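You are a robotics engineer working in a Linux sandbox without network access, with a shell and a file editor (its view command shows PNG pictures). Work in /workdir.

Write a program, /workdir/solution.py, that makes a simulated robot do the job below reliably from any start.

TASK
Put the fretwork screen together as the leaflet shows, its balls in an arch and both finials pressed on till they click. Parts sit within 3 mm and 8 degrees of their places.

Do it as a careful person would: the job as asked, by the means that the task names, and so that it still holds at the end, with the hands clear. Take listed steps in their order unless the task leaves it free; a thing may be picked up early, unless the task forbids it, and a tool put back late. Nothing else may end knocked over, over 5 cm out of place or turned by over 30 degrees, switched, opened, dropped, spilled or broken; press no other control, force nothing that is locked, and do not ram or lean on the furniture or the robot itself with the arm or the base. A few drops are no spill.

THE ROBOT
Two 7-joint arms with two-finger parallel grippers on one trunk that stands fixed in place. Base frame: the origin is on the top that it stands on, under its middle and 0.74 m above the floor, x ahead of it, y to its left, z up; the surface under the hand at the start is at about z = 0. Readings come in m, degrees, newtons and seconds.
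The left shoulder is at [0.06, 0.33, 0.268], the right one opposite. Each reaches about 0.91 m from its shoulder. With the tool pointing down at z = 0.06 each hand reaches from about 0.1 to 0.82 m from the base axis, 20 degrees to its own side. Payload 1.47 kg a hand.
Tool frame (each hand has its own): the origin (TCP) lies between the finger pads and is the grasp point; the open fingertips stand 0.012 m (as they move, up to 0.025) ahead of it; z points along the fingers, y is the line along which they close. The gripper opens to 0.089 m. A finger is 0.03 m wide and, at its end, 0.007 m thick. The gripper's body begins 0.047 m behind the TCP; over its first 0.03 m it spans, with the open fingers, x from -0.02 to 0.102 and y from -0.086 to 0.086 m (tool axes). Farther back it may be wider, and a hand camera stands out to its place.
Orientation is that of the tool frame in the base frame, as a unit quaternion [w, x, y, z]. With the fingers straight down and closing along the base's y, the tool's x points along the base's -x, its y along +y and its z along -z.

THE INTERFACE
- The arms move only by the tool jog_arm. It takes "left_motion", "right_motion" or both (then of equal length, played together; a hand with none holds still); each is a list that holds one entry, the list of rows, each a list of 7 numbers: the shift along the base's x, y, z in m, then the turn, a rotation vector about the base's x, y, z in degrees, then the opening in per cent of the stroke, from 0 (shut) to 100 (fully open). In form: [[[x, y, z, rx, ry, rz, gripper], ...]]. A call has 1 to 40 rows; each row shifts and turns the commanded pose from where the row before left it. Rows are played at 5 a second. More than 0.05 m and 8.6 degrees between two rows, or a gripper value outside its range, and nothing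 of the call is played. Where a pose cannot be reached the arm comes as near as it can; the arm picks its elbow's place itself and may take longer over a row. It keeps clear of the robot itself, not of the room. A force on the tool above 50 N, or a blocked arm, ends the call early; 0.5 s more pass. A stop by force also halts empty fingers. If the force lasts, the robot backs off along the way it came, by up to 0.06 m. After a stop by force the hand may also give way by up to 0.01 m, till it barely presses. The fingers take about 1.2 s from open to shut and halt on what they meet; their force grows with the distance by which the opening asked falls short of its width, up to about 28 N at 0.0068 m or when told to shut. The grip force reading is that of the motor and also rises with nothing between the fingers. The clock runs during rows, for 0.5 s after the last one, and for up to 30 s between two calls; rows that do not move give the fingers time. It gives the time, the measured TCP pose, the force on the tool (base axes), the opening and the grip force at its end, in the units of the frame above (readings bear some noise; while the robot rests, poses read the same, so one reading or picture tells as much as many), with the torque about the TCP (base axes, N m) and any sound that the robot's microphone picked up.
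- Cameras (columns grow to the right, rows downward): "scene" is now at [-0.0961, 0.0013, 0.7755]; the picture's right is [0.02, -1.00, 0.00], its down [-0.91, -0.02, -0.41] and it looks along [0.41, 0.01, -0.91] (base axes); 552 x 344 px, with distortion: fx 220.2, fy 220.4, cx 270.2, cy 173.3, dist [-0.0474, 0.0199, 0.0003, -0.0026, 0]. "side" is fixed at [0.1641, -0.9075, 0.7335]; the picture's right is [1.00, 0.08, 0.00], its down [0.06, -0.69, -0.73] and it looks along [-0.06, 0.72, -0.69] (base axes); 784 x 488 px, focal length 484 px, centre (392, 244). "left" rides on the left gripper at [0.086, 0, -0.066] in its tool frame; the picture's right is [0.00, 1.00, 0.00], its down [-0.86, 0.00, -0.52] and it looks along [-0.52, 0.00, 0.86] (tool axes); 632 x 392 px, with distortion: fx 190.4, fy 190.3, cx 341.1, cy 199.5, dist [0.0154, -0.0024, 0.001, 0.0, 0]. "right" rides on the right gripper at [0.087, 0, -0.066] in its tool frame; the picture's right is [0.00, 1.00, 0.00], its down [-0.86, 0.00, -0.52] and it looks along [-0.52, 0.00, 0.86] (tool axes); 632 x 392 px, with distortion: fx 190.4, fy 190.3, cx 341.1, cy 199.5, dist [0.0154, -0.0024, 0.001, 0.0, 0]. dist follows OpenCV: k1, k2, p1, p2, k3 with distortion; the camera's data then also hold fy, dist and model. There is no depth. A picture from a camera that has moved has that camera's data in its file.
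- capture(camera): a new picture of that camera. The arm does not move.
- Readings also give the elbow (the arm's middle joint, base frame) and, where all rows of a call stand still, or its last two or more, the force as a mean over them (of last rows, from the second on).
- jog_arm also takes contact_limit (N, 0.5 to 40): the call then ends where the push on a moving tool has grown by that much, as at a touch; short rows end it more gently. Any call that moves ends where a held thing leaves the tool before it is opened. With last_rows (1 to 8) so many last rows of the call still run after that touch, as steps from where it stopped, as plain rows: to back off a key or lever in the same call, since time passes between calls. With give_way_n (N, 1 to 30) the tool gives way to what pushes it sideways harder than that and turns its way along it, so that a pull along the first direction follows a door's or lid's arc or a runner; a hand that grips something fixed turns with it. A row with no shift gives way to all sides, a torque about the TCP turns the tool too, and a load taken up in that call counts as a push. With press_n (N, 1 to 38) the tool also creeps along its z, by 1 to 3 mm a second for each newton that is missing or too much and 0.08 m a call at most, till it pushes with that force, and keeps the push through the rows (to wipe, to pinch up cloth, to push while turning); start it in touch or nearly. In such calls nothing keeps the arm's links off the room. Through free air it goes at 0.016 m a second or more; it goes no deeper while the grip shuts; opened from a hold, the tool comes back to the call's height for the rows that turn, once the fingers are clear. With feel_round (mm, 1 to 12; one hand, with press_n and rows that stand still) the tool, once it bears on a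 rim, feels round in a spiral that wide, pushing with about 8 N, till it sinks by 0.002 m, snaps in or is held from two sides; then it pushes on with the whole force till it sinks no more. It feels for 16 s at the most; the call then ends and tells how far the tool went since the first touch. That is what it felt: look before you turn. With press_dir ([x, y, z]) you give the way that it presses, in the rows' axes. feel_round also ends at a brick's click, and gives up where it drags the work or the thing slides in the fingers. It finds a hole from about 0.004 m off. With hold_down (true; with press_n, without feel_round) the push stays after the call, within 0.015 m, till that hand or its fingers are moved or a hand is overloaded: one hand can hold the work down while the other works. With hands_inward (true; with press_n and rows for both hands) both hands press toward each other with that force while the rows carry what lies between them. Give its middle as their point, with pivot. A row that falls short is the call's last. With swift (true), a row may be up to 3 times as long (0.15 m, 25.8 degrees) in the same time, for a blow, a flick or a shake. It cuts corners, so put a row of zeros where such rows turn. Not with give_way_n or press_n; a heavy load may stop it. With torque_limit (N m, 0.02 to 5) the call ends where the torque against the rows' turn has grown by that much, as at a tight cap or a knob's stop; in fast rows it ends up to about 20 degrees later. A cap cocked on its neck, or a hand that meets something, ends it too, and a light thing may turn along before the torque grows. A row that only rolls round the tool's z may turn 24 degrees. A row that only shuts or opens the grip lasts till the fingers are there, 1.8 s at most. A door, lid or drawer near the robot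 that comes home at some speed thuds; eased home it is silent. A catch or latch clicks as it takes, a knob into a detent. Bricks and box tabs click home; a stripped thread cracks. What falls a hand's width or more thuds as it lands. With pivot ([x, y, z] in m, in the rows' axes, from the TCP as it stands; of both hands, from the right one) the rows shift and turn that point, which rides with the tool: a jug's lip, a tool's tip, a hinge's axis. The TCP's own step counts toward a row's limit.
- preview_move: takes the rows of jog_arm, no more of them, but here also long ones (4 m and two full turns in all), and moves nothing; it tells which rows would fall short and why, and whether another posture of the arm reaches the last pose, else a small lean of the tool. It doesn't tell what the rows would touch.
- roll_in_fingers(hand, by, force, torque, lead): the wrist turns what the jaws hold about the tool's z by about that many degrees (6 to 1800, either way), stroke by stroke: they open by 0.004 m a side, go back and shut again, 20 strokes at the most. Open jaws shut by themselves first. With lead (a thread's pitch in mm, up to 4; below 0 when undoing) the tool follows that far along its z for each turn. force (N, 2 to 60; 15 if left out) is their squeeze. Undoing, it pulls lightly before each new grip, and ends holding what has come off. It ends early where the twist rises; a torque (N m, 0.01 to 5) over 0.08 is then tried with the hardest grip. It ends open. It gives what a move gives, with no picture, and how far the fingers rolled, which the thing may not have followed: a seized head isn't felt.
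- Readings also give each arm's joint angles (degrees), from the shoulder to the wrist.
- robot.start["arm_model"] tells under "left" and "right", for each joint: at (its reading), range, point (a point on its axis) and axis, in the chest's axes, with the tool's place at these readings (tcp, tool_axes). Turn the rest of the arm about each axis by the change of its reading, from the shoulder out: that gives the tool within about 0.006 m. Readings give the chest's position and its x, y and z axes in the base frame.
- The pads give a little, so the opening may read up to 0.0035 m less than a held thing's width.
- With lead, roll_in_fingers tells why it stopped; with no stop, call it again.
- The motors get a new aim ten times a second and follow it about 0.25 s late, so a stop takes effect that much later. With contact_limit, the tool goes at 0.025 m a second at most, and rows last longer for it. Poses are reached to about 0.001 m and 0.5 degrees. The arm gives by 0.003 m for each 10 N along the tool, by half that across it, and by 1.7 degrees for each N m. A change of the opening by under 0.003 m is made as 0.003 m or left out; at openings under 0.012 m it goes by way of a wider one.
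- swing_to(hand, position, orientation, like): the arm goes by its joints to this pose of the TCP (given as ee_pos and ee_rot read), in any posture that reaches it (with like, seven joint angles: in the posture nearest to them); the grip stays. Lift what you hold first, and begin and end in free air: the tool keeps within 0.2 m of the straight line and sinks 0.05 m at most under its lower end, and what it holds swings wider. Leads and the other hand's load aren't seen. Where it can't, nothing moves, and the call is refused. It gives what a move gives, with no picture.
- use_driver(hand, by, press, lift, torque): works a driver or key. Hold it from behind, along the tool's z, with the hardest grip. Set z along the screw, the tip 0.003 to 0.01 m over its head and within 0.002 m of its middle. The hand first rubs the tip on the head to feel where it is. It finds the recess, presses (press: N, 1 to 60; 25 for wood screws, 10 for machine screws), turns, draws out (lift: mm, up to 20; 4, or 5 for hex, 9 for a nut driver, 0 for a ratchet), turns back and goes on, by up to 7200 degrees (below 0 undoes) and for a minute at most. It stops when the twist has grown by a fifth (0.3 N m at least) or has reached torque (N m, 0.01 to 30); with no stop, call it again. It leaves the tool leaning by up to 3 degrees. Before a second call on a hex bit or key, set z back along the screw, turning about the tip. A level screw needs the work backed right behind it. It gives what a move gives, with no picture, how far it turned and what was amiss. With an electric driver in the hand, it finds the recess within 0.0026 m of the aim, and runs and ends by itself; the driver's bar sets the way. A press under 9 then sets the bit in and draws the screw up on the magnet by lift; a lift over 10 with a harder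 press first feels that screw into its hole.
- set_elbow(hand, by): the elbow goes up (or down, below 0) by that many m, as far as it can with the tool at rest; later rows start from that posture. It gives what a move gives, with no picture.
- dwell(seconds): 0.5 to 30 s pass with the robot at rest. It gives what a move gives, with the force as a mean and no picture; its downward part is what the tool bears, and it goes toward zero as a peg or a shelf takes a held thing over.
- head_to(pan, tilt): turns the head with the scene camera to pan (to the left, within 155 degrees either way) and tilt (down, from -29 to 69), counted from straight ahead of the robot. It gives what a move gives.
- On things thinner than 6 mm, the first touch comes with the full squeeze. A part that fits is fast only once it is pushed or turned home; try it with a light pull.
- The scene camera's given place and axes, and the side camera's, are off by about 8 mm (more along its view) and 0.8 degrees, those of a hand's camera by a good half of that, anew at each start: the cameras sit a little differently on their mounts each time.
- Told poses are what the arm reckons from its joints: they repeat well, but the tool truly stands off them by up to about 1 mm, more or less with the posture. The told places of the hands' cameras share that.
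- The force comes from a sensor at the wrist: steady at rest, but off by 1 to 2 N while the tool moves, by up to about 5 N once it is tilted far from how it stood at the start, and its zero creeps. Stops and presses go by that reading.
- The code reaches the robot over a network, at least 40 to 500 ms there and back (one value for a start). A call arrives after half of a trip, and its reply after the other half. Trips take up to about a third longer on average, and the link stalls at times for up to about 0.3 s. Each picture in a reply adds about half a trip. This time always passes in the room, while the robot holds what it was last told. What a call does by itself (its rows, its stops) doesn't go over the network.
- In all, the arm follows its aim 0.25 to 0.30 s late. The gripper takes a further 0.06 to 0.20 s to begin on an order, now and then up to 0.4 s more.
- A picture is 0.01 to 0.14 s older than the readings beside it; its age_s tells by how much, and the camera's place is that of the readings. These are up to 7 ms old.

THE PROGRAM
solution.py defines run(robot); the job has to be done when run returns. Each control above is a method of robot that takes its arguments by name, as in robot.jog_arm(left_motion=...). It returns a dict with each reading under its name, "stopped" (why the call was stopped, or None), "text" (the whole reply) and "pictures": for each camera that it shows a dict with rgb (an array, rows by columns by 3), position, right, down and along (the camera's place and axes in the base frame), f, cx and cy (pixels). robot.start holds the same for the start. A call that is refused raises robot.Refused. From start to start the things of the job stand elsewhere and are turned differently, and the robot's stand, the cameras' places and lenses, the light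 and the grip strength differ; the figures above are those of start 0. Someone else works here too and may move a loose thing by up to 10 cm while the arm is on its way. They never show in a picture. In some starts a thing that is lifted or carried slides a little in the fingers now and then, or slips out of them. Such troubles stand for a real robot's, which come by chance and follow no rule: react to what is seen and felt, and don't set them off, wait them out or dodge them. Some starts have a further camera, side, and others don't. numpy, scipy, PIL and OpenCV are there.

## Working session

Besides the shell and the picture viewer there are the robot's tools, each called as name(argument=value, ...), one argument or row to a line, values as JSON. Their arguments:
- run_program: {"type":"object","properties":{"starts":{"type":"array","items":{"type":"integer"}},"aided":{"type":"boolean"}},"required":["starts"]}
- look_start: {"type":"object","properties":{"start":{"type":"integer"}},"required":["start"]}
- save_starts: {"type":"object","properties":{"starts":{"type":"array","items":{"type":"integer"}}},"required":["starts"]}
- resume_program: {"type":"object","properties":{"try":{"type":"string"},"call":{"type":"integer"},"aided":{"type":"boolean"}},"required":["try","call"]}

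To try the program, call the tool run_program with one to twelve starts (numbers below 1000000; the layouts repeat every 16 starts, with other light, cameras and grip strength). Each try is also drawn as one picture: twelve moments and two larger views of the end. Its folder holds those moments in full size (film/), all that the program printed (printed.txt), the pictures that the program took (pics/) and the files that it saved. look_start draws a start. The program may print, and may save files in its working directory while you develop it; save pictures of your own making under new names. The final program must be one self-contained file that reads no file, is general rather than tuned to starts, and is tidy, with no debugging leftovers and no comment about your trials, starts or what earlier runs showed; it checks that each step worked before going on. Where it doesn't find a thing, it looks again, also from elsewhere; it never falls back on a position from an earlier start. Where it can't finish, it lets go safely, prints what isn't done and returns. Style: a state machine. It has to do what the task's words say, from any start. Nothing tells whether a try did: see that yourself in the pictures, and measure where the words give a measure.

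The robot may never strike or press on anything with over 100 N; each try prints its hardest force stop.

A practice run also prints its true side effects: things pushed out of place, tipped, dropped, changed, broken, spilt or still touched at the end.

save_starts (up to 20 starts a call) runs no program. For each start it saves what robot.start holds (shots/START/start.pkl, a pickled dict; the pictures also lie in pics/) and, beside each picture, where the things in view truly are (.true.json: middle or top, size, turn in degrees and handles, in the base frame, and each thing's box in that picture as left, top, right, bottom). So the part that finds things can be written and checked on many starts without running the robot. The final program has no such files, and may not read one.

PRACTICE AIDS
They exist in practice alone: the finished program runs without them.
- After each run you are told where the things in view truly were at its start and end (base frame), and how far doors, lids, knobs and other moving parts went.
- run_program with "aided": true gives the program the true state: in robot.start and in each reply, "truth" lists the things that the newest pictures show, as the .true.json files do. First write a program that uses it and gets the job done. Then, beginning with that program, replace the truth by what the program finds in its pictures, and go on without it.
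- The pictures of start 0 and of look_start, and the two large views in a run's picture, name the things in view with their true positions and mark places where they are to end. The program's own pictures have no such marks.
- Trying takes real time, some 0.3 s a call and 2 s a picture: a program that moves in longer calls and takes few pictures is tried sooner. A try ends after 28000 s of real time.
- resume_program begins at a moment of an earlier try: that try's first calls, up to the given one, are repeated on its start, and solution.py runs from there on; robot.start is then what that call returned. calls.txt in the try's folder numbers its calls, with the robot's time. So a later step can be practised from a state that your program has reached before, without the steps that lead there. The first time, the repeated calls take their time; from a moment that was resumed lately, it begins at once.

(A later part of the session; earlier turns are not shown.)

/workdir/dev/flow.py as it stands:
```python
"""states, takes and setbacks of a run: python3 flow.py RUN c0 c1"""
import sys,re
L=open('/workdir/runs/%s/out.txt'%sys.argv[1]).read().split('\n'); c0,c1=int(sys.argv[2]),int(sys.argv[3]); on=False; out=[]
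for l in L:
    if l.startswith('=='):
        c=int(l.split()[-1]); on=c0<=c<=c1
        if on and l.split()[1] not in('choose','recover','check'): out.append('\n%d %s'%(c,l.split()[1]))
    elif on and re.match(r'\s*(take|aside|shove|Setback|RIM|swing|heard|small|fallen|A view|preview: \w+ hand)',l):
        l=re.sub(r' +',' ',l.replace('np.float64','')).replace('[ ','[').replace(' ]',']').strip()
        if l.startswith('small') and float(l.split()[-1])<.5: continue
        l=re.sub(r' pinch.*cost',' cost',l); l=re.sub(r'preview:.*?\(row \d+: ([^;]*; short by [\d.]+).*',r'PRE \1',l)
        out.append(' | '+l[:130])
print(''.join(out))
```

run_program(
  starts=[59,60,61,62,63,64,65,66,67,68],
  aided=true,
)

```text
start 59: the program ran to its end; ended at 990 s after 650 calls; force stops 0; side effects: none; picture: runs/032_start59/film.png
truly, at the start (base frame, m): low spindle middle [0.217, 0.237, 0.086], turned -112.0 degrees; maple ball middle [0.116, -0.42, 0.017], turned 54.0 degrees; middle spindle middle [0.261, 0.349, 0.086], turned -112.0 degrees; maple ball middle [0.108, -0.588, 0.016], turned -10.0 degrees; high spindle middle [0.195, 0.181, 0.086], turned -112.0 degrees; maple ball middle [0.324, -0.542, 0.016], turned 52.0 degrees; middle spindle middle [0.239, 0.293, 0.086], turned -112.0 degrees; maple ball middle [0.273, -0.676, 0.016], turned 168.0 degrees; low spindle middle [0.298, 0.237, 0.086], turned -112.0 degrees; maple ball middle [0.306, -0.317, 0.016], turned 156.0 degrees; end post middle [0.326, 0.307, 0.095], turned -112.0 degrees; end post middle [0.27, 0.168, 0.095], turned -112.0 degrees; top rail middle [0.311, -0.092, 0.009], turned 97.0 degrees; acorn finial middle [0.255, -0.622, 0.024], turned -118.0 degrees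; acorn finial middle [0.109, -0.459, 0.012], turned -84.0 degrees; bottom rail middle [0.19, -0.15, 0.013], turned -90.0 degrees
truly, at the end (base frame, m): low spindle middle [0.191, -0.251, 0.086], turned -69.0 degrees; maple ball middle [0.191, -0.151, 0.12], turned 5.0 degrees; middle spindle middle [0.191, -0.1, 0.086], turned -169.0 degrees; maple ball middle [0.19, -0.051, 0.068], turned 91.0 degrees; high spindle middle [0.191, -0.151, 0.086], turned -136.0 degrees; maple ball middle [0.191, -0.201, 0.094], turned 126.0 degrees; middle spindle middle [0.191, -0.201, 0.086], turned 125.0 degrees; maple ball middle [0.191, -0.251, 0.068], turned -57.0 degrees; low spindle middle [0.19, -0.05, 0.086], turned -124.0 degrees; maple ball middle [0.19, -0.1, 0.094], turned -160.0 degrees; end post middle [0.191, 0.005, 0.095], turned -90.0 degrees; end post middle [0.191, -0.306, 0.095], turned -90.0 degrees; top rail middle [0.191, -0.151, 0.16], turned 90.0 degrees; acorn finial middle [0.191, -0.306, 0.189], turned -84.0 degrees; acorn finial middle [0.191, 0.005, 0.189], turned 11.0 degrees

start 60: the program ran to its end; ended at 1076 s after 784 calls; force stops 0; side effects: none; picture: runs/032_start60/film.png
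truly, at the start (base frame, m): low spindle middle [0.292, 0.168, 0.086], turned -62.0 degrees; maple ball middle [0.34, -0.54, 0.016], turned -125.0 degrees; middle spindle middle [0.236, 0.274, 0.086], turned -62.0 degrees; maple ball middle [0.334, -0.463, 0.016], turned 45.0 degrees; high spindle middle [0.321, 0.115, 0.086], turned -62.0 degrees; maple ball middle [0.347, -0.655, 0.016], turned 180.0 degrees; middle spindle middle [0.264, 0.221, 0.086], turned -62.0 degrees; maple ball middle [0.135, -0.688, 0.016], turned 139.0 degrees; low spindle middle [0.345, 0.229, 0.086], turned -62.0 degrees; maple ball middle [0.108, -0.606, 0.016], turned 105.0 degrees; end post middle [0.31, 0.296, 0.095], turned -62.0 degrees; end post middle [0.38, 0.163, 0.095], turned -62.0 degrees; top rail middle [0.312, -0.146, 0.009], turned -91.0 degrees; acorn finial middle [0.229, -0.661, 0.012], turned 37.0 degrees; acorn finial middle [0.09, -0.456, 0.012], turned 69.0 degrees; leaflet middle [0.483, -0.363, 0.133], turned -91.0 degrees
truly, at the end (base frame, m): low spindle middle [0.191, -0.251, 0.086], turned -17.0 degrees; maple ball middle [0.34, -0.54, 0.016], turned -125.0 degrees; middle spindle middle [0.191, -0.101, 0.086], turned -107.0 degrees; maple ball middle [0.334, -0.463, 0.016], turned 45.0 degrees; high spindle middle [0.191, -0.151, 0.086], turned -1.0 degrees; maple ball middle [0.347, -0.655, 0.016], turned 180.0 degrees; middle spindle middle [0.191, -0.201, 0.086], turned -75.0 degrees; maple ball middle [0.135, -0.688, 0.016], turned 139.0 degrees; low spindle middle [0.19, -0.051, 0.086], turned -91.0 degrees; maple ball middle [0.108, -0.606, 0.016], turned 105.0 degrees; end post middle [0.191, -0.306, 0.095], turned -180.0 degrees; end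 post middle [0.364, -0.266, 0.014], turned -66.0 degrees; top rail middle [0.31, -0.16, 0.009], turned -89.0 degrees; acorn finial middle [0.229, -0.661, 0.012], turned 37.0 degrees; acorn finial middle [0.09, -0.456, 0.012], turned 69.0 degrees

start 61: the program ran to its end; ended at 848 s after 562 calls; force stops 0; side effects: none; picture: runs/032_start61/film.png
truly, at the start (base frame, m): low spindle middle [0.277, 0.154, 0.086], turned -80.0 degrees; maple ball middle [0.126, -0.192, 0.016], turned 133.0 degrees; middle spindle middle [0.255, 0.272, 0.086], turned -80.0 degrees; maple ball middle [0.111, -0.619, 0.016], turned 24.0 degrees; high spindle middle [0.287, 0.095, 0.086], turned -80.0 degrees; maple ball middle [0.343, -0.555, 0.016], turned 158.0 degrees; middle spindle middle [0.266, 0.213, 0.086], turned -80.0 degrees; maple ball middle [0.188, -0.583, 0.028], turned 0.0 degrees; low spindle middle [0.345, 0.197, 0.086], turned -80.0 degrees; maple ball middle [0.246, -0.415, 0.028], turned 55.0 degrees; end post middle [0.331, 0.271, 0.095], turned -80.0 degrees; end post middle [0.358, 0.123, 0.095], turned -80.0 degrees; top rail middle [0.257, -0.159, 0.009], turned -90.0 degrees; acorn finial middle [0.349, -0.323, 0.012], turned -82.0 degrees; acorn finial middle [0.106, -0.474, 0.012], turned -144.0 degrees; bottom rail middle [0.19, -0.15, 0.013], turned -90.0 degrees
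truly, at the end (base frame, m): low spindle middle [0.19, -0.25, 0.086], turned -64.0 degrees; maple ball middle [0.19, -0.15, 0.12], turned -137.0 degrees; middle spindle middle [0.191, -0.1, 0.086], turned -81.0 degrees; maple ball middle [0.19, -0.25, 0.068], turned 121.0 degrees; high spindle middle [0.191, -0.15, 0.086], turned -94.0 degrees; maple ball middle [0.191, -0.05, 0.068], turned 143.0 degrees; middle spindle middle [0.191, -0.2, 0.086], turned -166.0 degrees; maple ball middle [0.191, -0.2, 0.094], turned 34.0 degrees; low spindle middle [0.191, -0.05, 0.086], turned -100.0 degrees; maple ball middle [0.19, -0.1, 0.094], turned -157.0 degrees; end post middle [0.191, 0.005, 0.095], turned -89.0 degrees; end post middle [0.19, -0.305, 0.095], turned -90.0 degrees; top rail middle [0.19, -0.15, 0.16], turned -90.0 degrees; acorn finial middle [0.191, 0.005, 0.189], turned 25.0 degrees; acorn finial middle [0.19, -0.305, 0.189], turned 42.0 degrees

start 62: the program ran to its end; ended at 825 s after 540 calls; force stops 0; side effects: none; picture: runs/032_start62/film.png
truly, at the start (base frame, m): low spindle middle [0.268, 0.306, 0.086], turned -58.0 degrees; maple ball middle [0.246, -0.263, 0.016], turned -23.0 degrees; middle spindle middle [0.204, 0.408, 0.086], turned -58.0 degrees; maple ball middle [0.24, -0.584, 0.016], turned 72.0 degrees; high spindle middle [0.299, 0.255, 0.086], turned -58.0 degrees; maple ball middle [0.331, -0.451, 0.016], turned 135.0 degrees; middle spindle middle [0.236, 0.357, 0.086], turned -58.0 degrees; maple ball middle [0.318, -0.354, 0.016], turned -136.0 degrees; low spindle middle [0.316, 0.371, 0.086], turned -58.0 degrees; maple ball middle [0.34, -0.546, 0.016], turned 25.0 degrees;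 end post middle [0.276, 0.435, 0.095], turned -58.0 degrees; end post middle [0.355, 0.307, 0.095], turned -58.0 degrees; top rail middle [0.305, 0.003, 0.009], turned -92.0 degrees; acorn finial middle [0.243, -0.528, 0.024], turned -54.0 degrees; acorn finial middle [0.173, -0.582, 0.012], turned -170.0 degrees; leaflet middle [0.484, -0.325, 0.133], turned -91.0 degrees
truly, at the end (base frame, m): low spindle middle [0.191, -0.15, 0.086], turned -61.0 degrees; maple ball middle [0.191, -0.051, 0.12], turned -124.0 degrees; middle spindle middle [0.191, 0.0, 0.086], turned -136.0 degrees; maple ball middle [0.191, -0.151, 0.068], turned 66.0 degrees; high spindle middle [0.191, -0.051, 0.086], turned -58.0 degrees; maple ball middle [0.19, -0.101, 0.094], turned 86.0 degrees; middle spindle middle [0.191, -0.101, 0.086], turned -146.0 degrees; maple ball middle [0.19, 0.0, 0.094], turned 169.0 degrees; low spindle middle [0.191, 0.05, 0.086], turned -69.0 degrees; maple ball middle [0.19, 0.05, 0.068], turned 85.0 degrees; end post middle [0.191, 0.104, 0.095], turned 180.0 degrees; end post middle [0.191, -0.205, 0.095], turned -90.0 degrees; top rail middle [0.191, -0.051, 0.16], turned -90.0 degrees; acorn finial middle [0.191, 0.104, 0.189], turned -34.0 degrees; acorn finial middle [0.191, -0.205, 0.189], turned -54.0 degrees

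start 63: the program ran to its end; ended at 820 s after 522 calls; force stops 0; side effects: none; picture: runs/032_start63/film.png
truly, at the start (base frame, m): low spindle middle [0.315, 0.474, 0.086], turned -83.0 degrees; maple ball middle [0.351, 0.158, 0.016], turned 178.0 degrees; middle spindle middle [0.3, 0.593, 0.086], turned -83.0 degrees; maple ball middle [0.341, -0.211, 0.016], turned 100.0 degrees; high spindle middle [0.323, 0.415, 0.086], turned -83.0 degrees; maple ball middle [0.091, -0.061, 0.016], turned -180.0 degrees; middle spindle middle [0.307, 0.534, 0.086], turned -83.0 degrees; maple ball middle [0.096, -0.232, 0.016], turned 86.0 degrees; low spindle middle [0.386, 0.514, 0.086], turned -83.0 degrees; maple ball middle [0.263, -0.354, 0.016], turned 165.0 degrees; end post middle [0.376, 0.588, 0.095], turned -83.0 degrees; end post middle [0.395, 0.439, 0.095], turned -83.0 degrees; top rail middle [0.279, 0.143, 0.009], turned -85.0 degrees; acorn finial middle [0.22, -0.281, 0.024], turned 76.0 degrees; acorn finial middle [0.093, -0.168, 0.012], turned 82.0 degrees; leaflet middle [0.506, -0.177, 0.133], turned -90.0 degrees
truly, at the end (base frame, m): low spindle middle [0.191, 0.049, 0.086], turned -141.0 degrees; maple ball middle [0.191, 0.149, 0.12], turned -153.0 degrees; middle spindle middle [0.191, 0.2, 0.086], turned 131.0 degrees; maple ball middle [0.191, 0.25, 0.068], turned -52.0 degrees; high spindle middle [0.191, 0.149, 0.086], turned -142.0 degrees; maple ball middle [0.191, 0.199, 0.094], turned 118.0 degrees; middle spindle middle [0.191, 0.099, 0.086], turned -141.0 degrees; maple ball middle [0.191, 0.099, 0.094], turned -12.0 degrees; low spindle middle [0.191, 0.25, 0.086], turned -171.0 degrees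; maple ball middle [0.191, 0.049, 0.068], turned 169.0 degrees; end post middle [0.191, 0.305, 0.095], turned -90.0 degrees; end post middle [0.191, -0.005, 0.095], turned -90.0 degrees; top rail middle [0.191, 0.149, 0.16], turned -90.0 degrees; acorn finial middle [0.191, 0.304, 0.189], turned -59.0 degrees; acorn finial middle [0.191, -0.005, 0.189], turned -63.0 degrees

start 64: the program ran to its end; ended at 898 s after 525 calls; force stops 0; side effects: none; picture: runs/032_start64/film.png
truly, at the start (base frame, m): low spindle middle [0.205, 0.377, 0.086], turned -82.0 degrees; maple ball middle [0.11, -0.024, 0.016], turned -161.0 degrees; middle spindle middle [0.189, 0.496, 0.086], turned -82.0 degrees; maple ball middle [0.128, -0.219, 0.016], turned -135.0 degrees; high spindle middle [0.213, 0.317, 0.086], turned -82.0 degrees; maple ball middle [0.219, -0.42, 0.028], turned -123.0 degrees; middle spindle middle [0.197, 0.436, 0.086], turned -82.0 degrees; maple ball middle [0.36, -0.559, 0.017], turned -100.0 degrees; low spindle middle [0.276, 0.416, 0.086], turned -82.0 degrees; maple ball middle [0.132, -0.528, 0.016], turned 92.0 degrees; end post middle [0.266, 0.491, 0.095], turned -82.0 degrees; end post middle [0.285, 0.342, 0.095], turned -82.0 degrees; top rail middle [0.327, -0.015, 0.009], turned 85.0 degrees; acorn finial middle [0.242, -0.533, 0.012], turned 28.0 degrees; acorn finial middle [0.323, -0.312, 0.012], turned 139.0 degrees; leaflet middle [0.484, -0.329, 0.133], turned -89.0 degrees
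truly, at the end (base frame, m): low spindle middle [0.191, -0.1, 0.086], turned 158.0 degrees; maple ball middle [0.191, 0.05, 0.094], turned -23.0 degrees; middle spindle middle [0.191, 0.05, 0.086], turned 128.0 degrees; maple ball middle [0.19, -0.05, 0.094], turned -163.0 degrees; high spindle middle [0.191, 0.0, 0.086], turned -112.0 degrees; maple ball middle [0.19, 0.1, 0.068], turned 160.0 degrees; middle spindle middle [0.191, -0.05, 0.086], turned 176.0 degrees; maple ball middle [0.19, -0.001, 0.12], turned -59.0 degrees; low spindle middle [0.191, 0.1, 0.086], turned -120.0 degrees; maple ball middle [0.191, -0.1, 0.068], turned -128.0 degrees; end post middle [0.191, 0.155, 0.095], turned -180.0 degrees; end post middle [0.191, -0.155, 0.095], turned -180.0 degrees; top rail middle [0.191, 0.0, 0.16], turned 90.0 degrees; acorn finial middle [0.191, -0.155, 0.189], turned -63.0 degrees; acorn finial middle [0.191, 0.154, 0.189], turned -18.0 degrees

start 65: the program ran to its end; ended at 1198 s after 644 calls; force stops 0; side effects: none; picture: runs/032_start65/film.png
truly, at the start (base frame, m): low spindle middle [0.284, 0.264, 0.086], turned -98.0 degrees; maple ball middle [0.123, -0.451, 0.016], turned -41.0 degrees; middle spindle middle [0.301, 0.383, 0.086], turned -98.0 degrees; maple ball middle [0.33, -0.292, 0.016], turned -33.0 degrees; high spindle middle [0.275, 0.204, 0.086], turned -98.0 degrees; maple ball middle [0.119, -0.554, 0.016], turned -144.0 degrees; middle spindle middle [0.292, 0.323, 0.086], turned -98.0 degrees; maple ball middle [0.192, -0.578, 0.016], turned 120.0 degrees; low spindle middle [0.362, 0.283, 0.086], turned -98.0 degrees; maple ball middle [0.208, -0.454, 0.028], turned -155.0 degrees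; end post middle [0.373, 0.357, 0.095], turned -98.0 degrees; end post middle [0.352, 0.209, 0.095], turned -98.0 degrees; top rail middle [0.275, -0.041, 0.009], turned -94.0 degrees; acorn finial middle [0.145, -0.237, 0.012], turned -88.0 degrees; acorn finial middle [0.347, -0.486, 0.012], turned 169.0 degrees; peg board middle [0.23, -0.41, 0.011], turned -90.0 degrees
truly, at the end (base frame, m): low spindle middle [0.19, -0.151, 0.086], turned -135.0 degrees; maple ball middle [0.123, -0.451, 0.016], turned -41.0 degrees; middle spindle middle [0.19, -0.001, 0.086], turned -141.0 degrees; maple ball middle [0.353, -0.417, 0.016], turned -36.0 degrees; high spindle middle [0.19, -0.051, 0.086], turned -140.0 degrees; maple ball middle [0.119, -0.554, 0.016], turned -144.0 degrees; middle spindle middle [0.19, -0.101, 0.086], turned -139.0 degrees; maple ball middle [0.192, -0.578, 0.016], turned 120.0 degrees; low spindle middle [0.19, 0.049, 0.086], turned -138.0 degrees; maple ball middle [0.208, -0.454, 0.028], turned -155.0 degrees; end post middle [0.189, 0.104, 0.095], turned -90.0 degrees; end post middle [0.345, -0.286, 0.02], turned 156.0 degrees; top rail middle [0.47, 0.061, 0.009], turned -93.0 degrees; acorn finial middle [0.37, -0.118, 0.012], turned 34.0 degrees; acorn finial middle [0.347, -0.486, 0.012], turned 169.0 degrees

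start 66: the program ran to its end; ended at 856 s after 503 calls; force stops 0; side effects: none; picture: runs/032_start66/film.png
truly, at the start (base frame, m): low spindle middle [0.176, 0.177, 0.086], turned -89.0 degrees; maple ball middle [0.163, -0.69, 0.016], turned -172.0 degrees; middle spindle middle [0.175, 0.297, 0.086], turned -89.0 degrees; maple ball middle [0.278, -0.544, 0.028], turned -159.0 degrees; high spindle middle [0.176, 0.117, 0.086], turned -89.0 degrees; maple ball middle [0.323, -0.636, 0.016], turned -2.0 degrees; middle spindle middle [0.175, 0.237, 0.086], turned -89.0 degrees; maple ball middle [0.329, -0.431, 0.016], turned -46.0 degrees; low spindle middle [0.25, 0.208, 0.086], turned -89.0 degrees; maple ball middle [0.119, -0.481, 0.016], turned -176.0 degrees; end post middle [0.25, 0.283, 0.095], turned -89.0 degrees; end post middle [0.251, 0.133, 0.095], turned -89.0 degrees; top rail middle [0.296, -0.132, 0.009], turned -89.0 degrees; acorn finial middle [0.231, -0.415, 0.024], turned 37.0 degrees; acorn finial middle [0.116, -0.574, 0.012], turned 104.0 degrees; peg board middle [0.23, -0.51, 0.011], turned -90.0 degrees
truly, at the end (base frame, m): low spindle middle [0.19, -0.25, 0.086], turned -16.0 degrees; maple ball middle [0.19, -0.25, 0.068], turned -71.0 degrees; middle spindle middle [0.191, -0.1, 0.086], turned -89.0 degrees; maple ball middle [0.19, -0.2, 0.094], turned 178.0 degrees; high spindle middle [0.191, -0.15, 0.086], turned -59.0 degrees; maple ball middle [0.19, -0.05, 0.068], turned 140.0 degrees; middle spindle middle [0.19, -0.201, 0.086], turned -102.0 degrees; maple ball middle [0.19, -0.15, 0.12], turned -31.0 degrees; low spindle middle [0.19, -0.05, 0.086], turned -73.0 degrees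; maple ball middle [0.191, -0.101, 0.094], turned -72.0 degrees; end post middle [0.191, 0.005, 0.095], turned 0.0 degrees; end post middle [0.191, -0.305, 0.095], turned -90.0 degrees; top rail middle [0.19, -0.15, 0.16], turned -90.0 degrees; acorn finial middle [0.191, 0.005, 0.189], turned -9.0 degrees; acorn finial middle [0.191, -0.305, 0.189], turned -63.0 degrees

start 67: the program ran to its end; ended at 1139 s after 670 calls; force stops 0; side effects: none; picture: runs/032_start67/film.png
truly, at the start (base frame, m): low spindle middle [0.185, 0.254, 0.086], turned -83.0 degrees; maple ball middle [0.122, -0.249, 0.016], turned -165.0 degrees; middle spindle middle [0.171, 0.374, 0.086], turned -83.0 degrees; maple ball middle [0.246, -0.493, 0.028], turned 59.0 degrees; high spindle middle [0.192, 0.195, 0.086], turned -83.0 degrees; maple ball middle [0.256, -0.324, 0.028], turned -31.0 degrees; middle spindle middle [0.178, 0.314, 0.086], turned -83.0 degrees; maple ball middle [0.328, -0.436, 0.016], turned 79.0 degrees; low spindle middle [0.256, 0.293, 0.086], turned -83.0 degrees; maple ball middle [0.242, -0.577, 0.016], turned -156.0 degrees; end post middle [0.247, 0.367, 0.095], turned -83.0 degrees; end post middle [0.264, 0.218, 0.095], turned -83.0 degrees; top rail middle [0.26, -0.039, 0.009], turned -95.0 degrees; acorn finial middle [0.114, -0.416, 0.012], turned 86.0 degrees; acorn finial middle [0.13, -0.522, 0.012], turned 110.0 degrees; leaflet middle [0.473, -0.35, 0.133], turned -87.0 degrees
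truly, at the end (base frame, m): low spindle middle [0.191, -0.15, 0.086], turned -23.0 degrees; maple ball middle [0.19, -0.051, 0.12], turned -89.0 degrees; middle spindle middle [0.191, -0.001, 0.086], turned -78.0 degrees; maple ball middle [0.19, 0.05, 0.068], turned 149.0 degrees; high spindle middle [0.191, -0.051, 0.086], turned -68.0 degrees; maple ball middle [0.191, 0.0, 0.094], turned -24.0 degrees; middle spindle middle [0.191, -0.101, 0.086], turned -82.0 degrees; maple ball middle [0.19, -0.1, 0.094], turned 124.0 degrees; low spindle middle [0.191, 0.049, 0.086], turned -132.0 degrees; maple ball middle [0.19, -0.15, 0.068], turned -18.0 degrees; end post middle [0.191, 0.104, 0.095], turned -90.0 degrees; end post middle [0.191, -0.206, 0.095], turned -91.0 degrees; top rail middle [0.19, -0.051, 0.16], turned -90.0 degrees; acorn finial middle [0.191, -0.205, 0.189], turned 56.0 degrees; acorn finial middle [0.191, 0.104, 0.189], turned -18.0 degrees

start 68: the program ran to its end; ended at 758 s after 478 calls; force stops 0; side effects: none; picture: runs/032_start68/film.png
truly, at the start (base frame, m): low spindle middle [0.225, 0.213, 0.086], turned -80.0 degrees; maple ball middle [0.265, -0.266, 0.017], turned -39.0 degrees; middle spindle middle [0.204, 0.331, 0.086], turned -80.0 degrees; maple ball middle [0.114, -0.495, 0.016], turned -162.0 degrees; high spindle middle [0.235, 0.154, 0.086], turned -80.0 degrees; maple ball middle [0.139, -0.591, 0.016], turned 80.0 degrees; middle spindle middle [0.214, 0.272, 0.086], turned -80.0 degrees; maple ball middle [0.205, -0.676, 0.016], turned -5.0 degrees; low spindle middle [0.293, 0.255, 0.086], turned -80.0 degrees; maple ball middle [0.219, -0.438, 0.028], turned -153.0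 degrees; end post middle [0.28, 0.329, 0.095], turned -80.0 degrees; end post middle [0.306, 0.181, 0.095], turned -80.0 degrees; top rail middle [0.356, -0.122, 0.009], turned 90.0 degrees; acorn finial middle [0.279, -0.146, 0.012], turned -177.0 degrees; acorn finial middle [0.343, -0.416, 0.012], turned -144.0 degrees; leaflet middle [0.505, -0.366, 0.133], turned -90.0 degrees
truly, at the end (base frame, m): low spindle middle [0.19, -0.25, 0.086], turned -66.0 degrees; maple ball middle [0.19, -0.15, 0.12], turned -58.0 degrees; middle spindle middle [0.191, -0.1, 0.086], turned -141.0 degrees; maple ball middle [0.191, -0.2, 0.094], turned -40.0 degrees; high spindle middle [0.191, -0.15, 0.086], turned -125.0 degrees; maple ball middle [0.191, -0.051, 0.068], turned 150.0 degrees; middle spindle middle [0.191, -0.201, 0.086], turned -152.0 degrees; maple ball middle [0.19, -0.251, 0.068], turned 102.0 degrees; low spindle middle [0.191, -0.051, 0.086], turned -143.0 degrees; maple ball middle [0.19, -0.1, 0.094], turned -78.0 degrees; end post middle [0.191, 0.004, 0.095], turned -180.0 degrees; end post middle [0.191, -0.305, 0.095], turned 0.0 degrees; top rail middle [0.191, -0.151, 0.16], turned 90.0 degrees; acorn finial middle [0.191, -0.305, 0.189], turned 71.0 degrees; acorn finial middle [0.191, 0.004, 0.189], turned -31.0 degrees
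```

```bash
cd /workdir/dev; python3 flow.py 032_start60 270 790 | cut -c1-230 | head -70; echo; python3 flow.py 032_start65 300 650 | cut -c1-230 | head -70
```

```text
272 search
284 fetch | take top rail right lean 0 cost 22 opening 0.058 z [0. -0. -1.] yaw 90 q [95. -38. -66. 158. -46. 50. -22.]
294 put_aside | aside top rail [0.31 -0.158 -0.] -> [0.31 -0.16 0.]
305 search
318 fetch | take top rail right lean 0 cost 32 opening 0.058 z [0. -0. -1.] yaw 90 q [95. -37. -66. 158. -47. 50. -22.]
328 put_aside | aside top rail [0.31 -0.16 -0.] -> [0.31 -0.16 0.]
339 search
352 fetch | take top rail right lean 0 cost 27 opening 0.058 z [0. -0. -1.] yaw 91 q [96. -38. -67. 158. -47. 50. -22.]
362 put_aside | aside top rail [0.31 -0.16 -0.] -> [0.31 -0.16 0.]
373 search
386 fetch | take top rail right lean 0 cost 34 opening 0.058 z [0. -0. -1.] yaw 90 q [95. -38. -65. 158. -47. 50. -21.]
396 put_aside | aside top rail [0.31 -0.161 -0.] -> [0.31 -0.16 0.]
407 search
420 fetch | take top rail right lean 0 cost 25 opening 0.058 z [0. -0. -1.] yaw 91 q [96. -38. -66. 158. -47. 50. -22.]
430 put_aside | aside top rail [0.31 -0.159 -0.] -> [0.31 -0.16 0.]
441 search
454 fetch | take top rail right lean 0 cost 31 opening 0.058 z [0. -0. -1.] yaw 90 q [94. -38. -66. 158. -47. 50. -21.]
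464 put_aside | aside top rail [0.31 -0.161 -0.] -> [0.31 -0.16 0.]
475 search
488 fetch | take top rail right lean 0 cost 36 opening 0.058 z [0. -0. -1.] yaw 90 q [95. -37. -66. 158. -46. 50. -22.]
498 put_aside | aside top rail [0.311 -0.16 -0.] -> [0.31 -0.16 0.]
509 search
522 fetch | take top rail right lean 0 cost 31 opening 0.058 z [0. -0. -1.] yaw 91 q [100. -45. -71. 157. -54. 56. -17.]
532 put_aside | aside top rail [0.31 -0.16 -0.] -> [0.31 -0.16 0.]
543 search
556 fetch | take top rail right lean 0 cost 30 opening 0.058 z [0. -0. -1.] yaw 90 q [95. -38. -66. 158. -46. 50. -22.]
566 put_aside | aside top rail [0.31 -0.16 -0.] -> [0.31 -0.16 0.]
577 search
590 fetch | take top rail right lean 0 cost 32 opening 0.058 z [0. -0. -1.] yaw 90 q [95. -38. -66. 158. -47. 50. -22.]
600 put_aside | aside top rail [0.31 -0.16 -0.] -> [0.31 -0.16 0.]
611 search
624 fetch | take top rail right lean 0 cost 32 opening 0.058 z [0. -0. -1.] yaw 90 q [95. -38. -66. 158. -47. 50. -21.]
634 put_aside | aside top rail [0.31 -0.16 -0.] -> [0.31 -0.16 0.]
645 search
658 fetch | take top rail right lean 0 cost 30 opening 0.058 z [0. -0. -1.] yaw 90 q [95. -38. -66. 158. -47. 50. -22.]
668 put_aside | aside top rail [0.31 -0.161 -0.] -> [0.31 -0.16 0.]
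679 search
692 fetch | take top rail right lean 0 cost 25 opening 0.058 z [0. -0. -1.] yaw 91 q [96. -38. -66. 158. -47. 50. -22.]
702 put_aside | aside top rail [0.31 -0.16 -0.] -> [0.31 -0.16 0.]
713 search
726 fetch | take top rail right lean 0 cost 30 opening 0.058 z [0. -0. -1.] yaw 91 q [95. -38. -66. 158. -47. 50. -22.]
736 put_aside | aside top rail [0.31 -0.16 -0.] -> [0.31 -0.16 0.]
747 search
760 fetch | take top rail right lean 0 cost 32 opening 0.058 z [0. -0. -1.] yaw 91 q [96. -38. -66. 158. -47. 50. -22.]
770 put_aside | aside top rail [0.31 -0.16 -0.] -> [0.31 -0.16 0.]
781 finish


310 place | Setback: the left hand did not get through: stopped in row 15 (left hand): the held thing left the tool; the commanded pose is now
314 search | fallen post [0.3587 -0.2376 0.0215] 76.0 0.16 | fallen post [0.3643 -0.2314 0.0198] 53.3 0.16
329 search | fallen post [0.3474 -0.2849 0.0139] 88.3 0.74 | fallen post [0.3491 -0.2754 0.0244] 95.1 0.36 | fallen post [0.4186 -0.4456 0.0839] 71.4 0.16 | fallen post [0.3829 -0.4135 0.0467] 114.3 0.08 | small ball [0.3706 -0.33
341 search | fallen post [0.4048 -0.4928 0.0709] 91.6 0.23 | fallen post [0.376 -0.4854 0.0855] 91.4 0.13
351 search | fallen post [0.3462 -0.2837 0.0177] 90.0 0.79 | fallen post [0.3484 -0.2847 0.0151] 88.9 0.4 | fallen post [0.3439 -0.2833 0.0242] 94.7 0.36 | fallen post [0.349 -0.2897 0.0538] 129.5 0.14
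360 free | Setback: there is no room to grip the ball
361 search | small ball [0.371 -0.3358 0.0153] 2 0.95
370 free | shove ball right cost 273 from [0.371 -0.336 0.015] by [-0.026 -0.086 0.] z [0.41 -0.12 -0.91]
379 search | small ball [0.3568 -0.418 0.0152] 2 0.94
389 free | Setback: there is no room to grip the post
390 search | fallen post [0.3483 -0.286 0.0175] 89.6 0.79 | fallen post [0.3485 -0.286 0.0175] 89.7 0.78 | fallen post [0.3488 -0.2866 0.0165] 89.3 0.47 | fallen post [0.3364 -0.3012 0.0356] 88.7 0.24
404 fetch | take post left lean 15 cost 116 opening 0.050 z [-0.26 0.03 -0.97] yaw -7 q [14. -13. -15. 133. -6. 75. -6.]
415 place | Setback: the left hand did not get through: stopped in row 20 (left hand): the held thing left the tool; the commanded pose is now
420 search | fallen post [0.2608 -0.2094 0.0142] 88.5 0.69 | fallen post [0.2601 -0.2093 0.0193] 91.3 0.49 | fallen post [0.2596 -0.1748 0.0246] 74.1 0.21 | fallen post [0.2499 -0.2015 0.0626] 55.5 0.21
434 fetch | take post right lean 75 cost 283 opening 0.050 z [-0.04 0.23 -0.97] yaw -79 q [-10. -40. 20. 175. 35. 51. 60.]
446 place
461 free | Setback: there is no room to grip the post
461 search | fallen post [0.3438 -0.2855 0.0187] 90.0 0.73 | fallen post [0.3491 -0.2735 0.0194] 89.8 0.52 | fallen post [0.346 -0.286 0.0149] 85.9 0.37 | fallen post [0.3708 -0.2416 0.0484] 157.3 0.19
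474 free | Setback: there is no room to grip the post
475 search | fallen post [0.344 -0.2852 0.0194] 89.8 0.74 | fallen post [0.344 -0.2851 0.0195] 89.8 0.73 | fallen post [0.3404 -0.2844 0.0295] 96.7 0.29 | fallen post [0.3542 -0.2576 0.0103] 98.9 0.29
486 free | Setback: there is no room to grip the post
487 search | fallen post [0.344 -0.285 0.0194] 89.8 0.73 | fallen post [0.3439 -0.285 0.0195] 89.8 0.73 | fallen post [0.3426 -0.2906 0.0099] 85.1 0.4 | fallen post [0.3359 -0.3022 0.0102] 81.9 0.2
498 free | Setback: there is no room to grip the post
499 search | fallen post [0.3439 -0.2858 0.0192] 89.8 0.73 | fallen post [0.3449 -0.2862 0.0197] 90.2 0.47 | fallen post [0.34 -0.2856 0.0314] 93.5 0.25
510 free | Setback: there is no room to grip the post
511 search | fallen post [0.3438 -0.286 0.0189] 89.8 0.73 | fallen post [0.3437 -0.286 0.0193] 89.8 0.72 | fallen post [0.3436 -0.286 0.0195] 89.7 0.72 | fallen post [0.3502 -0.3009 0.029] 131.2 0.12
522 free | Setback: there is no room to grip the post
523 search | fallen post [0.3438 -0.2856 0.0195] 89.8 0.71 | fallen post [0.3438 -0.2856 0.0195] 89.8 0.71 | fallen post [0.3536 -0.2748 0.0088] 89.8 0.36
534 free | Setback: there is no room to grip the post
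535 search | fallen post [0.3438 -0.2857 0.0199] 89.8 0.71 | fallen post [0.3438 -0.2857 0.0199] 89.8 0.71 | fallen post [0.3515 -0.2599 0.0121] 101.0 0.26
546 free | Setback: there is no room to grip the post
547 search | fallen post [0.3438 -0.2854 0.0194] 89.8 0.71 | fallen post [0.3438 -0.2854 0.0195] 89.8 0.71 | fallen post [0.361 -0.2581 0.0092] 90.2 0.33
558 free | Setback: there is no room to grip the post
559 search | fallen post [0.3435 -0.2861 0.0191] 89.8 0.72 | fallen post [0.3443 -0.2872 0.0187] 90.9 0.5 | fallen post [0.3512 -0.275 0.0108] 64.8 0.23 | fallen post [0.3703 -0.3028 0.0514] 57.0 0.15
570 free | Setback: there is no room to grip the post
571 search | fallen post [0.3439 -0.2853 0.0196] 89.8 0.71 | fallen post [0.3438 -0.2855 0.0195] 89.9 0.71 | fallen post [0.3384 -0.2969 0.0085] 87.0 0.19
582 free | Setback: there is no room to grip the post
583 search | fallen post [0.3435 -0.2857 0.0194] 89.9 0.71 | fallen post [0.3435 -0.2858 0.0193] 89.9 0.71 | fallen post [0.3535 -0.2746 0.0096] 89.9 0.33
594 free | Setback: there is no room to grip the post
595 search | fallen post [0.3434 -0.2859 0.0198] 89.9 0.71 | fallen post [0.3435 -0.2859 0.0196] 90.0 0.71 | fallen post [0.349 -0.2788 0.0053] 89.8 0.43
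606 free | Setback: there is no room to grip the post
607 search | fallen post [0.3435 -0.2859 0.0196] 89.9 0.72 | fallen post [0.3436 -0.2858 0.0195] 89.9 0.71 | fallen post [0.3437 -0.2716 0.0099] 90.1 0.42
618 free | Setback: there is no room to grip the post
619 search | fallen post [0.3438 -0.2857 0.0196] 89.9 0.71 | fallen post [0.3438 -0.2855 0.0197] 89.8 0.71 | fallen post [0.351 -0.2746 0.0053] 89.8 0.44
630 free | Setback: there is no room to grip the post
631 search | fallen post [0.3436 -0.2861 0.0198] 89.8 0.72 | fallen post [0.3436 -0.2861 0.0196] 89.8 0.71 | fallen post [0.3464 -0.2813 0.0071] 90.3 0.44
642 free | Setback: there is no room to grip the post
642 finish
```

```bash
cd /workdir/dev; python3 flow.py 032_start60 195 285 | cut -c1-260; python3 flow.py 032_start65 255 312 | cut -c1-260; python3 crop.py 2>&1 | tail -2; head -5 crop.py; cat ev.py | head -30; ls ../runs/032_start60/pics | tail -3
```

```text
204 place | heard thud | Setback: the left arm was stopped: stopped (left hand): the held thing left the tool; the commanded pose is now the measured one
207 search | fallen post [0.3632 -0.2655 0.0132] 90.0 0.56 | fallen post [0.3673 -0.2664 0.0217] 83.8 0.29 | fallen post [0.3566 -0.2491 0.0321] 92.9 0.29 | fallen post [0.3457 -0.2496 0.0648] 87.3 0.19
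223 fetch | take post left lean 15 cost 138 opening 0.050 z [0.13 -0.22 -0.97] yaw 118 q [-17. -55. 8. 164. 23. 68. 98.]
234 place
250 fetch | take top rail right lean 0 cost 0 opening 0.058 z [0. 0. -1.] yaw 89 q [-24. -32. 64. 157. 42. 46. -84.]
261 put_aside | aside top rail [0.312 -0.146 -0.] -> [0.31 -0.16 0.]
272 search
284 fetch | take top rail right lean 0 cost 22 opening 0.058 z [0. -0. -1.] yaw 90 q [95. -38. -66. 158. -46. 50. -22.]

262 place
275 fetch | take middle spindle left lean 0 cost 49 opening 0.034 z [-0. 0. -1.] yaw 15 q [17. -51. -25. 158. -20. 72. 23.]
286 place
299 fetch | take post left lean 15 cost 116 opening 0.050 z [0.04 0.26 -0.97] yaw -98 q [54. -24. -18. 143. -21. 69. -51.]
310 place | Setback: the left hand did not get through: stopped in row 15 (left hand): the held thing left the tool; the commanded pose is now
                   ~~~~~~~~^^^
IndexError: list index out of range
"""crops round a point with the fitted outline: python3 crop.py RUN c0 c1 kind x y z"""
from state import *
S=build.load()
run,c0,c1,kind=sys.argv[1],int(sys.argv[2]),int(sys.argv[3]),sys.argv[4]; p=np.array(list(map(float,sys.argv[5:8])))
vs=views_at(S,run,range(c0,c1+1)); ims=[]
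"""show noted fits: python3 dev/ev.py 022_start2:111:hold ... [size]"""
from data import *
S=build.load(); ims=[]; size=int(sys.argv[-1]) if sys.argv[-1].isdigit() else 450; want={}
for a in sys.argv[1:]:
    if ':' in a: r,c,t=a.split(':'); want.setdefault(r,[]).append((int(c),t))
for r,w in want.items():
    for e in events(S,'/workdir/runs/'+r,{c for c,_ in w}):
        if (e['call'],e['tag']) in w: ims.append(show_event(S,e,size,25))
cv2.imwrite('/workdir/tmp/o.png',mont(ims,min(len(ims),4)))
829_right.png
834_right.json
834_right.png
```

View /workdir/runs/032_start60/film.png

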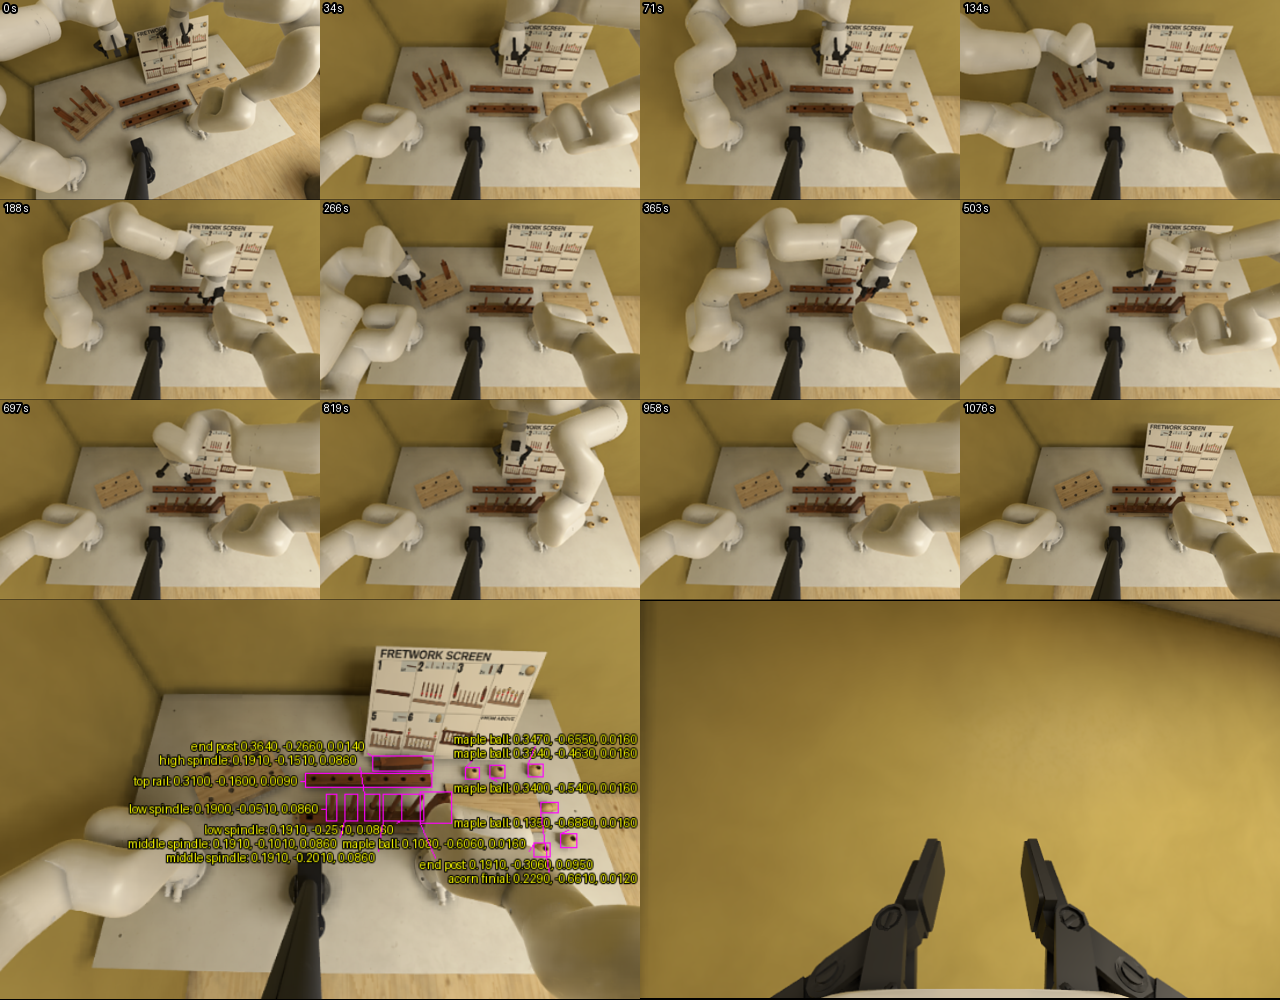

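View /workdir/runs/032_start65/film.png

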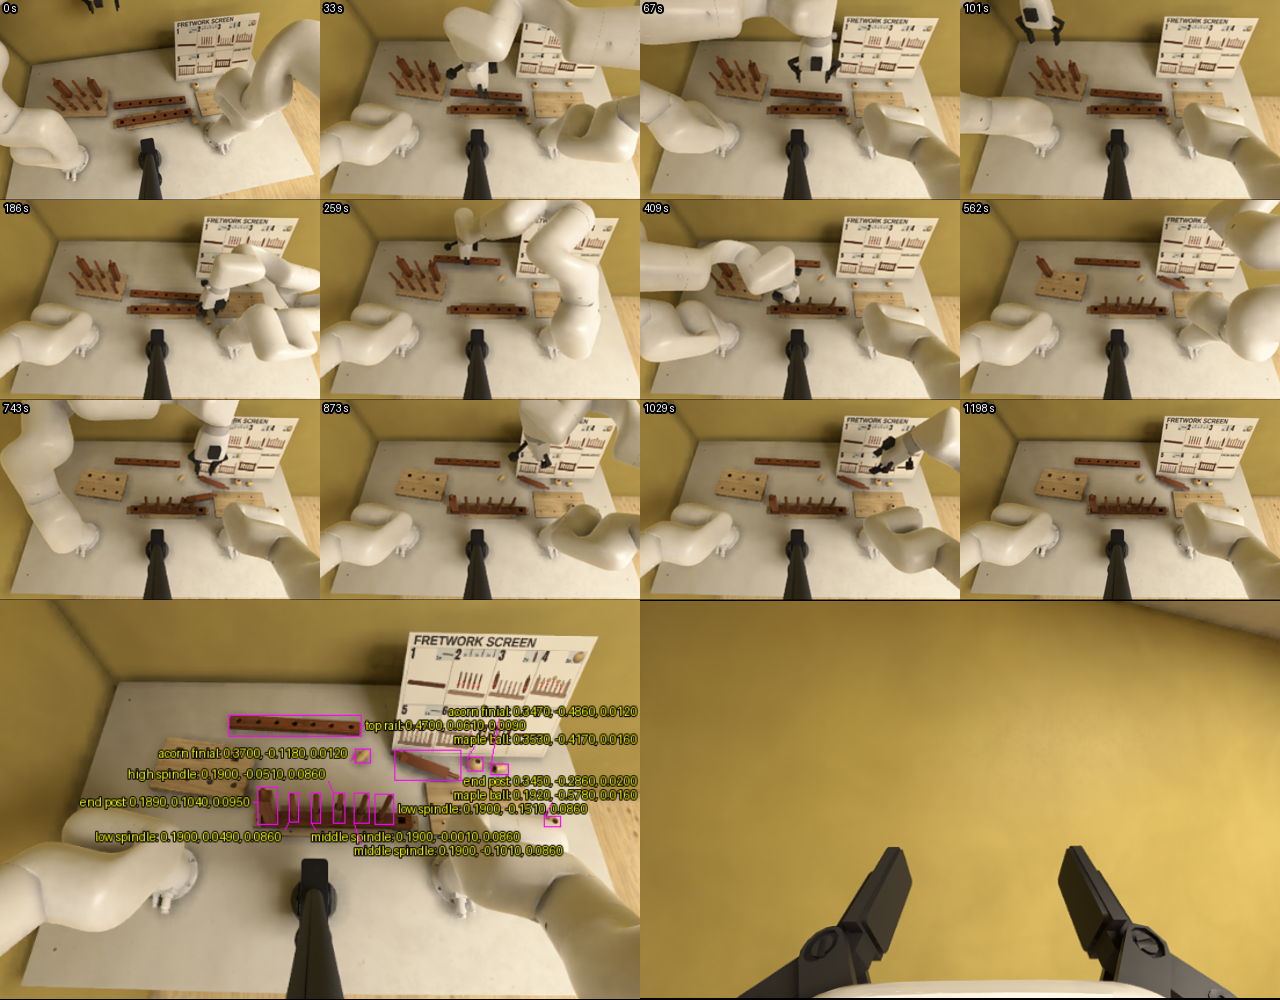

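```bash
cd /workdir/dev; cat lie.py; sed -n 108,160p ../src/20_shapes.py; python3 crop.py 032_start65 618 640 post 0.3436 -0.286 0.0196
```

```text
from state import *
import sys,time
S=__import__('build').load()
def lying(kind,x,y,yaw):
    sh=S.SHAPES[kind]; ax=S.unit(S.heading(float(yaw))-S.Z*.038*(kind=='low spindle'))
    return sh.centred(np.array([x,y,{'post':.014,'low spindle':.0087}.get(kind,.01)]),ax,S.Z)
def attempt(run,kind,x,y,yaw,built=0):
    job=surveyed(S,run); B=job.bench; job.use=lambda hand:hand
    if kind=='post': build_up(S,job,1)
    p=B.loose(kind)[0]; p.T=lying(kind,x,y,yaw)
    for seat in [s for s in B.seats if s.step==0 and s.kind!=kind and not s.part][:built]:
        q=B.loose(seat.kind)[0]; q.T=B.rail.T@seat.place; q.seat=seat; seat.part=q
    seat=[s for s in B.seats if s.kind==kind][0]; t=time.time(); msg=''
    for how,s in (('direct',seat),('aside',None)):
        h=job.assign(p,s)
        if h:
            w=min(job.plan.ways,key=lambda w:w.cost); msg='%s %s n%d cost %.0f pinch %s lean %.0f inset %.4f open %.3f'%(how,h.side,len(job.plan.ways),w.cost,np.round(w.pinch[:2],3),S.angle(w.hold[:3,2],-S.Z),S.finger_reach(w.pinch.width)-S.apply(w.hold,S.Z*w.pinch.height)[2],w.opening); break
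    else:
        msg='NONE nb %s'%[n.kind for n in B.neighbours(p)]
        for h in job.hands_for(p.middle):
            all_=S.ways_to_shove(h,p); ways=S.followable(h,all_,h.work_space(0),9)[0]
            if ways: w=min(ways,key=lambda w:w.cost); msg+=' shove %s %d/%d cost %.0f by %s z %s'%(h.side,len(ways),len(all_),w.cost,(w.hold-p.T)[:2,3].round(3),w.line[1][:3,2].round(2)); break
    print(run[-6:],kind,x,y,yaw,'->',msg,'%.0fs'%(time.time()-t),flush=True)
if __name__=='__main__':
    attempt('022_start6','low spindle',.4335,-.0703,69,2)
    attempt('022_start6','middle spindle',.629,.02,77,2)
    attempt('022_start7','middle spindle',.11,.391,-60,2)
    for yaw in (0,90,180,270): attempt('022_start6','high spindle',.33,.0,yaw,4)
    attempt('022_start6','post',.33,.0,40)
    attempt('022_start6','middle spindle',.2395,-.1,90,2)
        Of the kinds, SMOOTH now stands for the silhouette and SHARP for creases within it."""
        points, first, second, kinds = self.edges[:, :3], self.edges[:, 3:6], self.edges[:, 6:9], self.edges[:, 9]
        sight = unit(eye - points)
        a, b = (first * sight).sum(1), (second * sight).sum(1)
        crease = (kinds == SHARP) & (a > 0.15) & (b > 0.15)
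        seen = np.flatnonzero(np.where(kinds == HOLE, a > 0.25, crease | (a * b < 0)))
        steps = np.array([0.002, 0.004, 0.007, 0.011, 0.016, 0.024, 0.036, 0.055, 0.08])
        behind = self.depth(points[seen] + steps[:, None, None] * sight[seen]).max(0) > 3e-4
        seen = seen[~behind | (kinds[seen] == HOLE)]
        first, second, kinds = first[seen], second[seen], kinds[seen]
        normals = unit(np.cross(np.cross(first, second), sight[seen]))
        outward = np.where(kinds[:, None] == HOLE, -second, first + second)
        normals *= np.where((normals * outward).sum(1) < 0, -1, 1)[:, None]
        return points[seen], normals, np.where(kinds == HOLE, HOLE, np.where(crease[seen], SHARP, SMOOTH))


def stick(low, high, radius):
    """A round obstacle on a shape's axis, in mm."""
    return pose(Z * (low + high) / 2000), (0, 0, (high - low) / 1000), radius / 1000


def spindle_shape(shoulder):
    """shoulder: the height of the collar that carries the ball."""
    belly = 24 + 0.3 * (shoulder - 32)
    return Shape('red', [Turned([(4.8, 0), (6, 1.2), (6, 19), (10, 19), (10, 24), (8, 24), (9, belly), (7.6, shoulder - 8),
                                 (10, shoulder - 4.5), (10, shoulder), (6, shoulder), (6, 149), (3, 157)])],
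                 boxes=[stick(26, shoulder - 6, 10.5), stick(5, 152, 6)])


TENON = 0.019
SPINDLE_HOLES = (-100, -50, 0, 50, 100)
POST_HOLES = (-155, 155)
SHOULDERS = {'low spindle': 45, 'middle spindle': 71, 'high spindle': 96}
PEGS = [(x, 40, 12) for x in (-99, -33, 33, 99)] + [(x, -40, 12) for x in (-66, 0, 66)]
LEAFLET_SLOPE = 62
SHAPES = {
    **{name: spindle_shape(shoulder) for name, shoulder in SHOULDERS.items()},
    'post': Shape('red', [Squared(16, 16, 0, 19), Squared(28, 28, 19, 144), Turned([(6, 144), (6, 168), (3, 176)])],
                  boxes=[(pose(0.0815 * Z), (0.028, 0.028, 0.125), 0), stick(8, 12, 9), stick(144, 171, 6)]),
    'ball': Shape('pale', [Turned([(17.8 * np.cos(a), 16 + 18.15 * np.sin(a)) for a in np.linspace(-1.079, 1.079, 13)])],
                  [round_hole(0, 32, 6.8), round_hole(0, 0, 6.8, -1)], [stick(16, 16, 17.5)]),
    'finial': Shape('pale', [Turned([(12.2, 0), (13, 15), (12.4, 17), (12.5, 23), (11.1, 29), (8.1, 35), (2.5, 40)])],
                    [round_hole(0, 0, 6.5, -1)], [stick(10, 27, 13.5)]),
    'bottom rail': Shape('red', [Squared(360, 36, 0, 26, 0.008, foot=False)],
                         [round_hole(x, 24.5, 6.4) for x in SPINDLE_HOLES] + [square_hole(x, 25, 16.7) for x in POST_HOLES]),
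    'top rail': Shape('red', [Squared(360, 36, 0, 18, 0.008)], [round_hole(x, 16, 6.5) for x in SPINDLE_HOLES + POST_HOLES]),
    'jig': Shape('pale', [Squared(270, 78, 0, 12, 0.02)],
                 boxes=[(pose(0.006 * Z), size, 0) for size in ((0.27, 0.078, 0.012), (0.4, 0.036, 0.012))]),
    'peg': Shape('pale', [Turned([(4, 0), (4, 10)], 0.002)], boxes=[stick(0, 7, 4)]),
    'block': Shape('pale', [Squared(240, 150, 0, 26, 0.01)]),
    'board': Shape('pale', [Squared(260, 140, 0, 12, 0.01)]),
    'leaflet': Shape('plain', [Squared(420, 297, -1, 0, 0.02, foot=False)], boxes=[(pose(-0.06 * Z), (0.42, 0.3, 0.12), 0)]),
}
```

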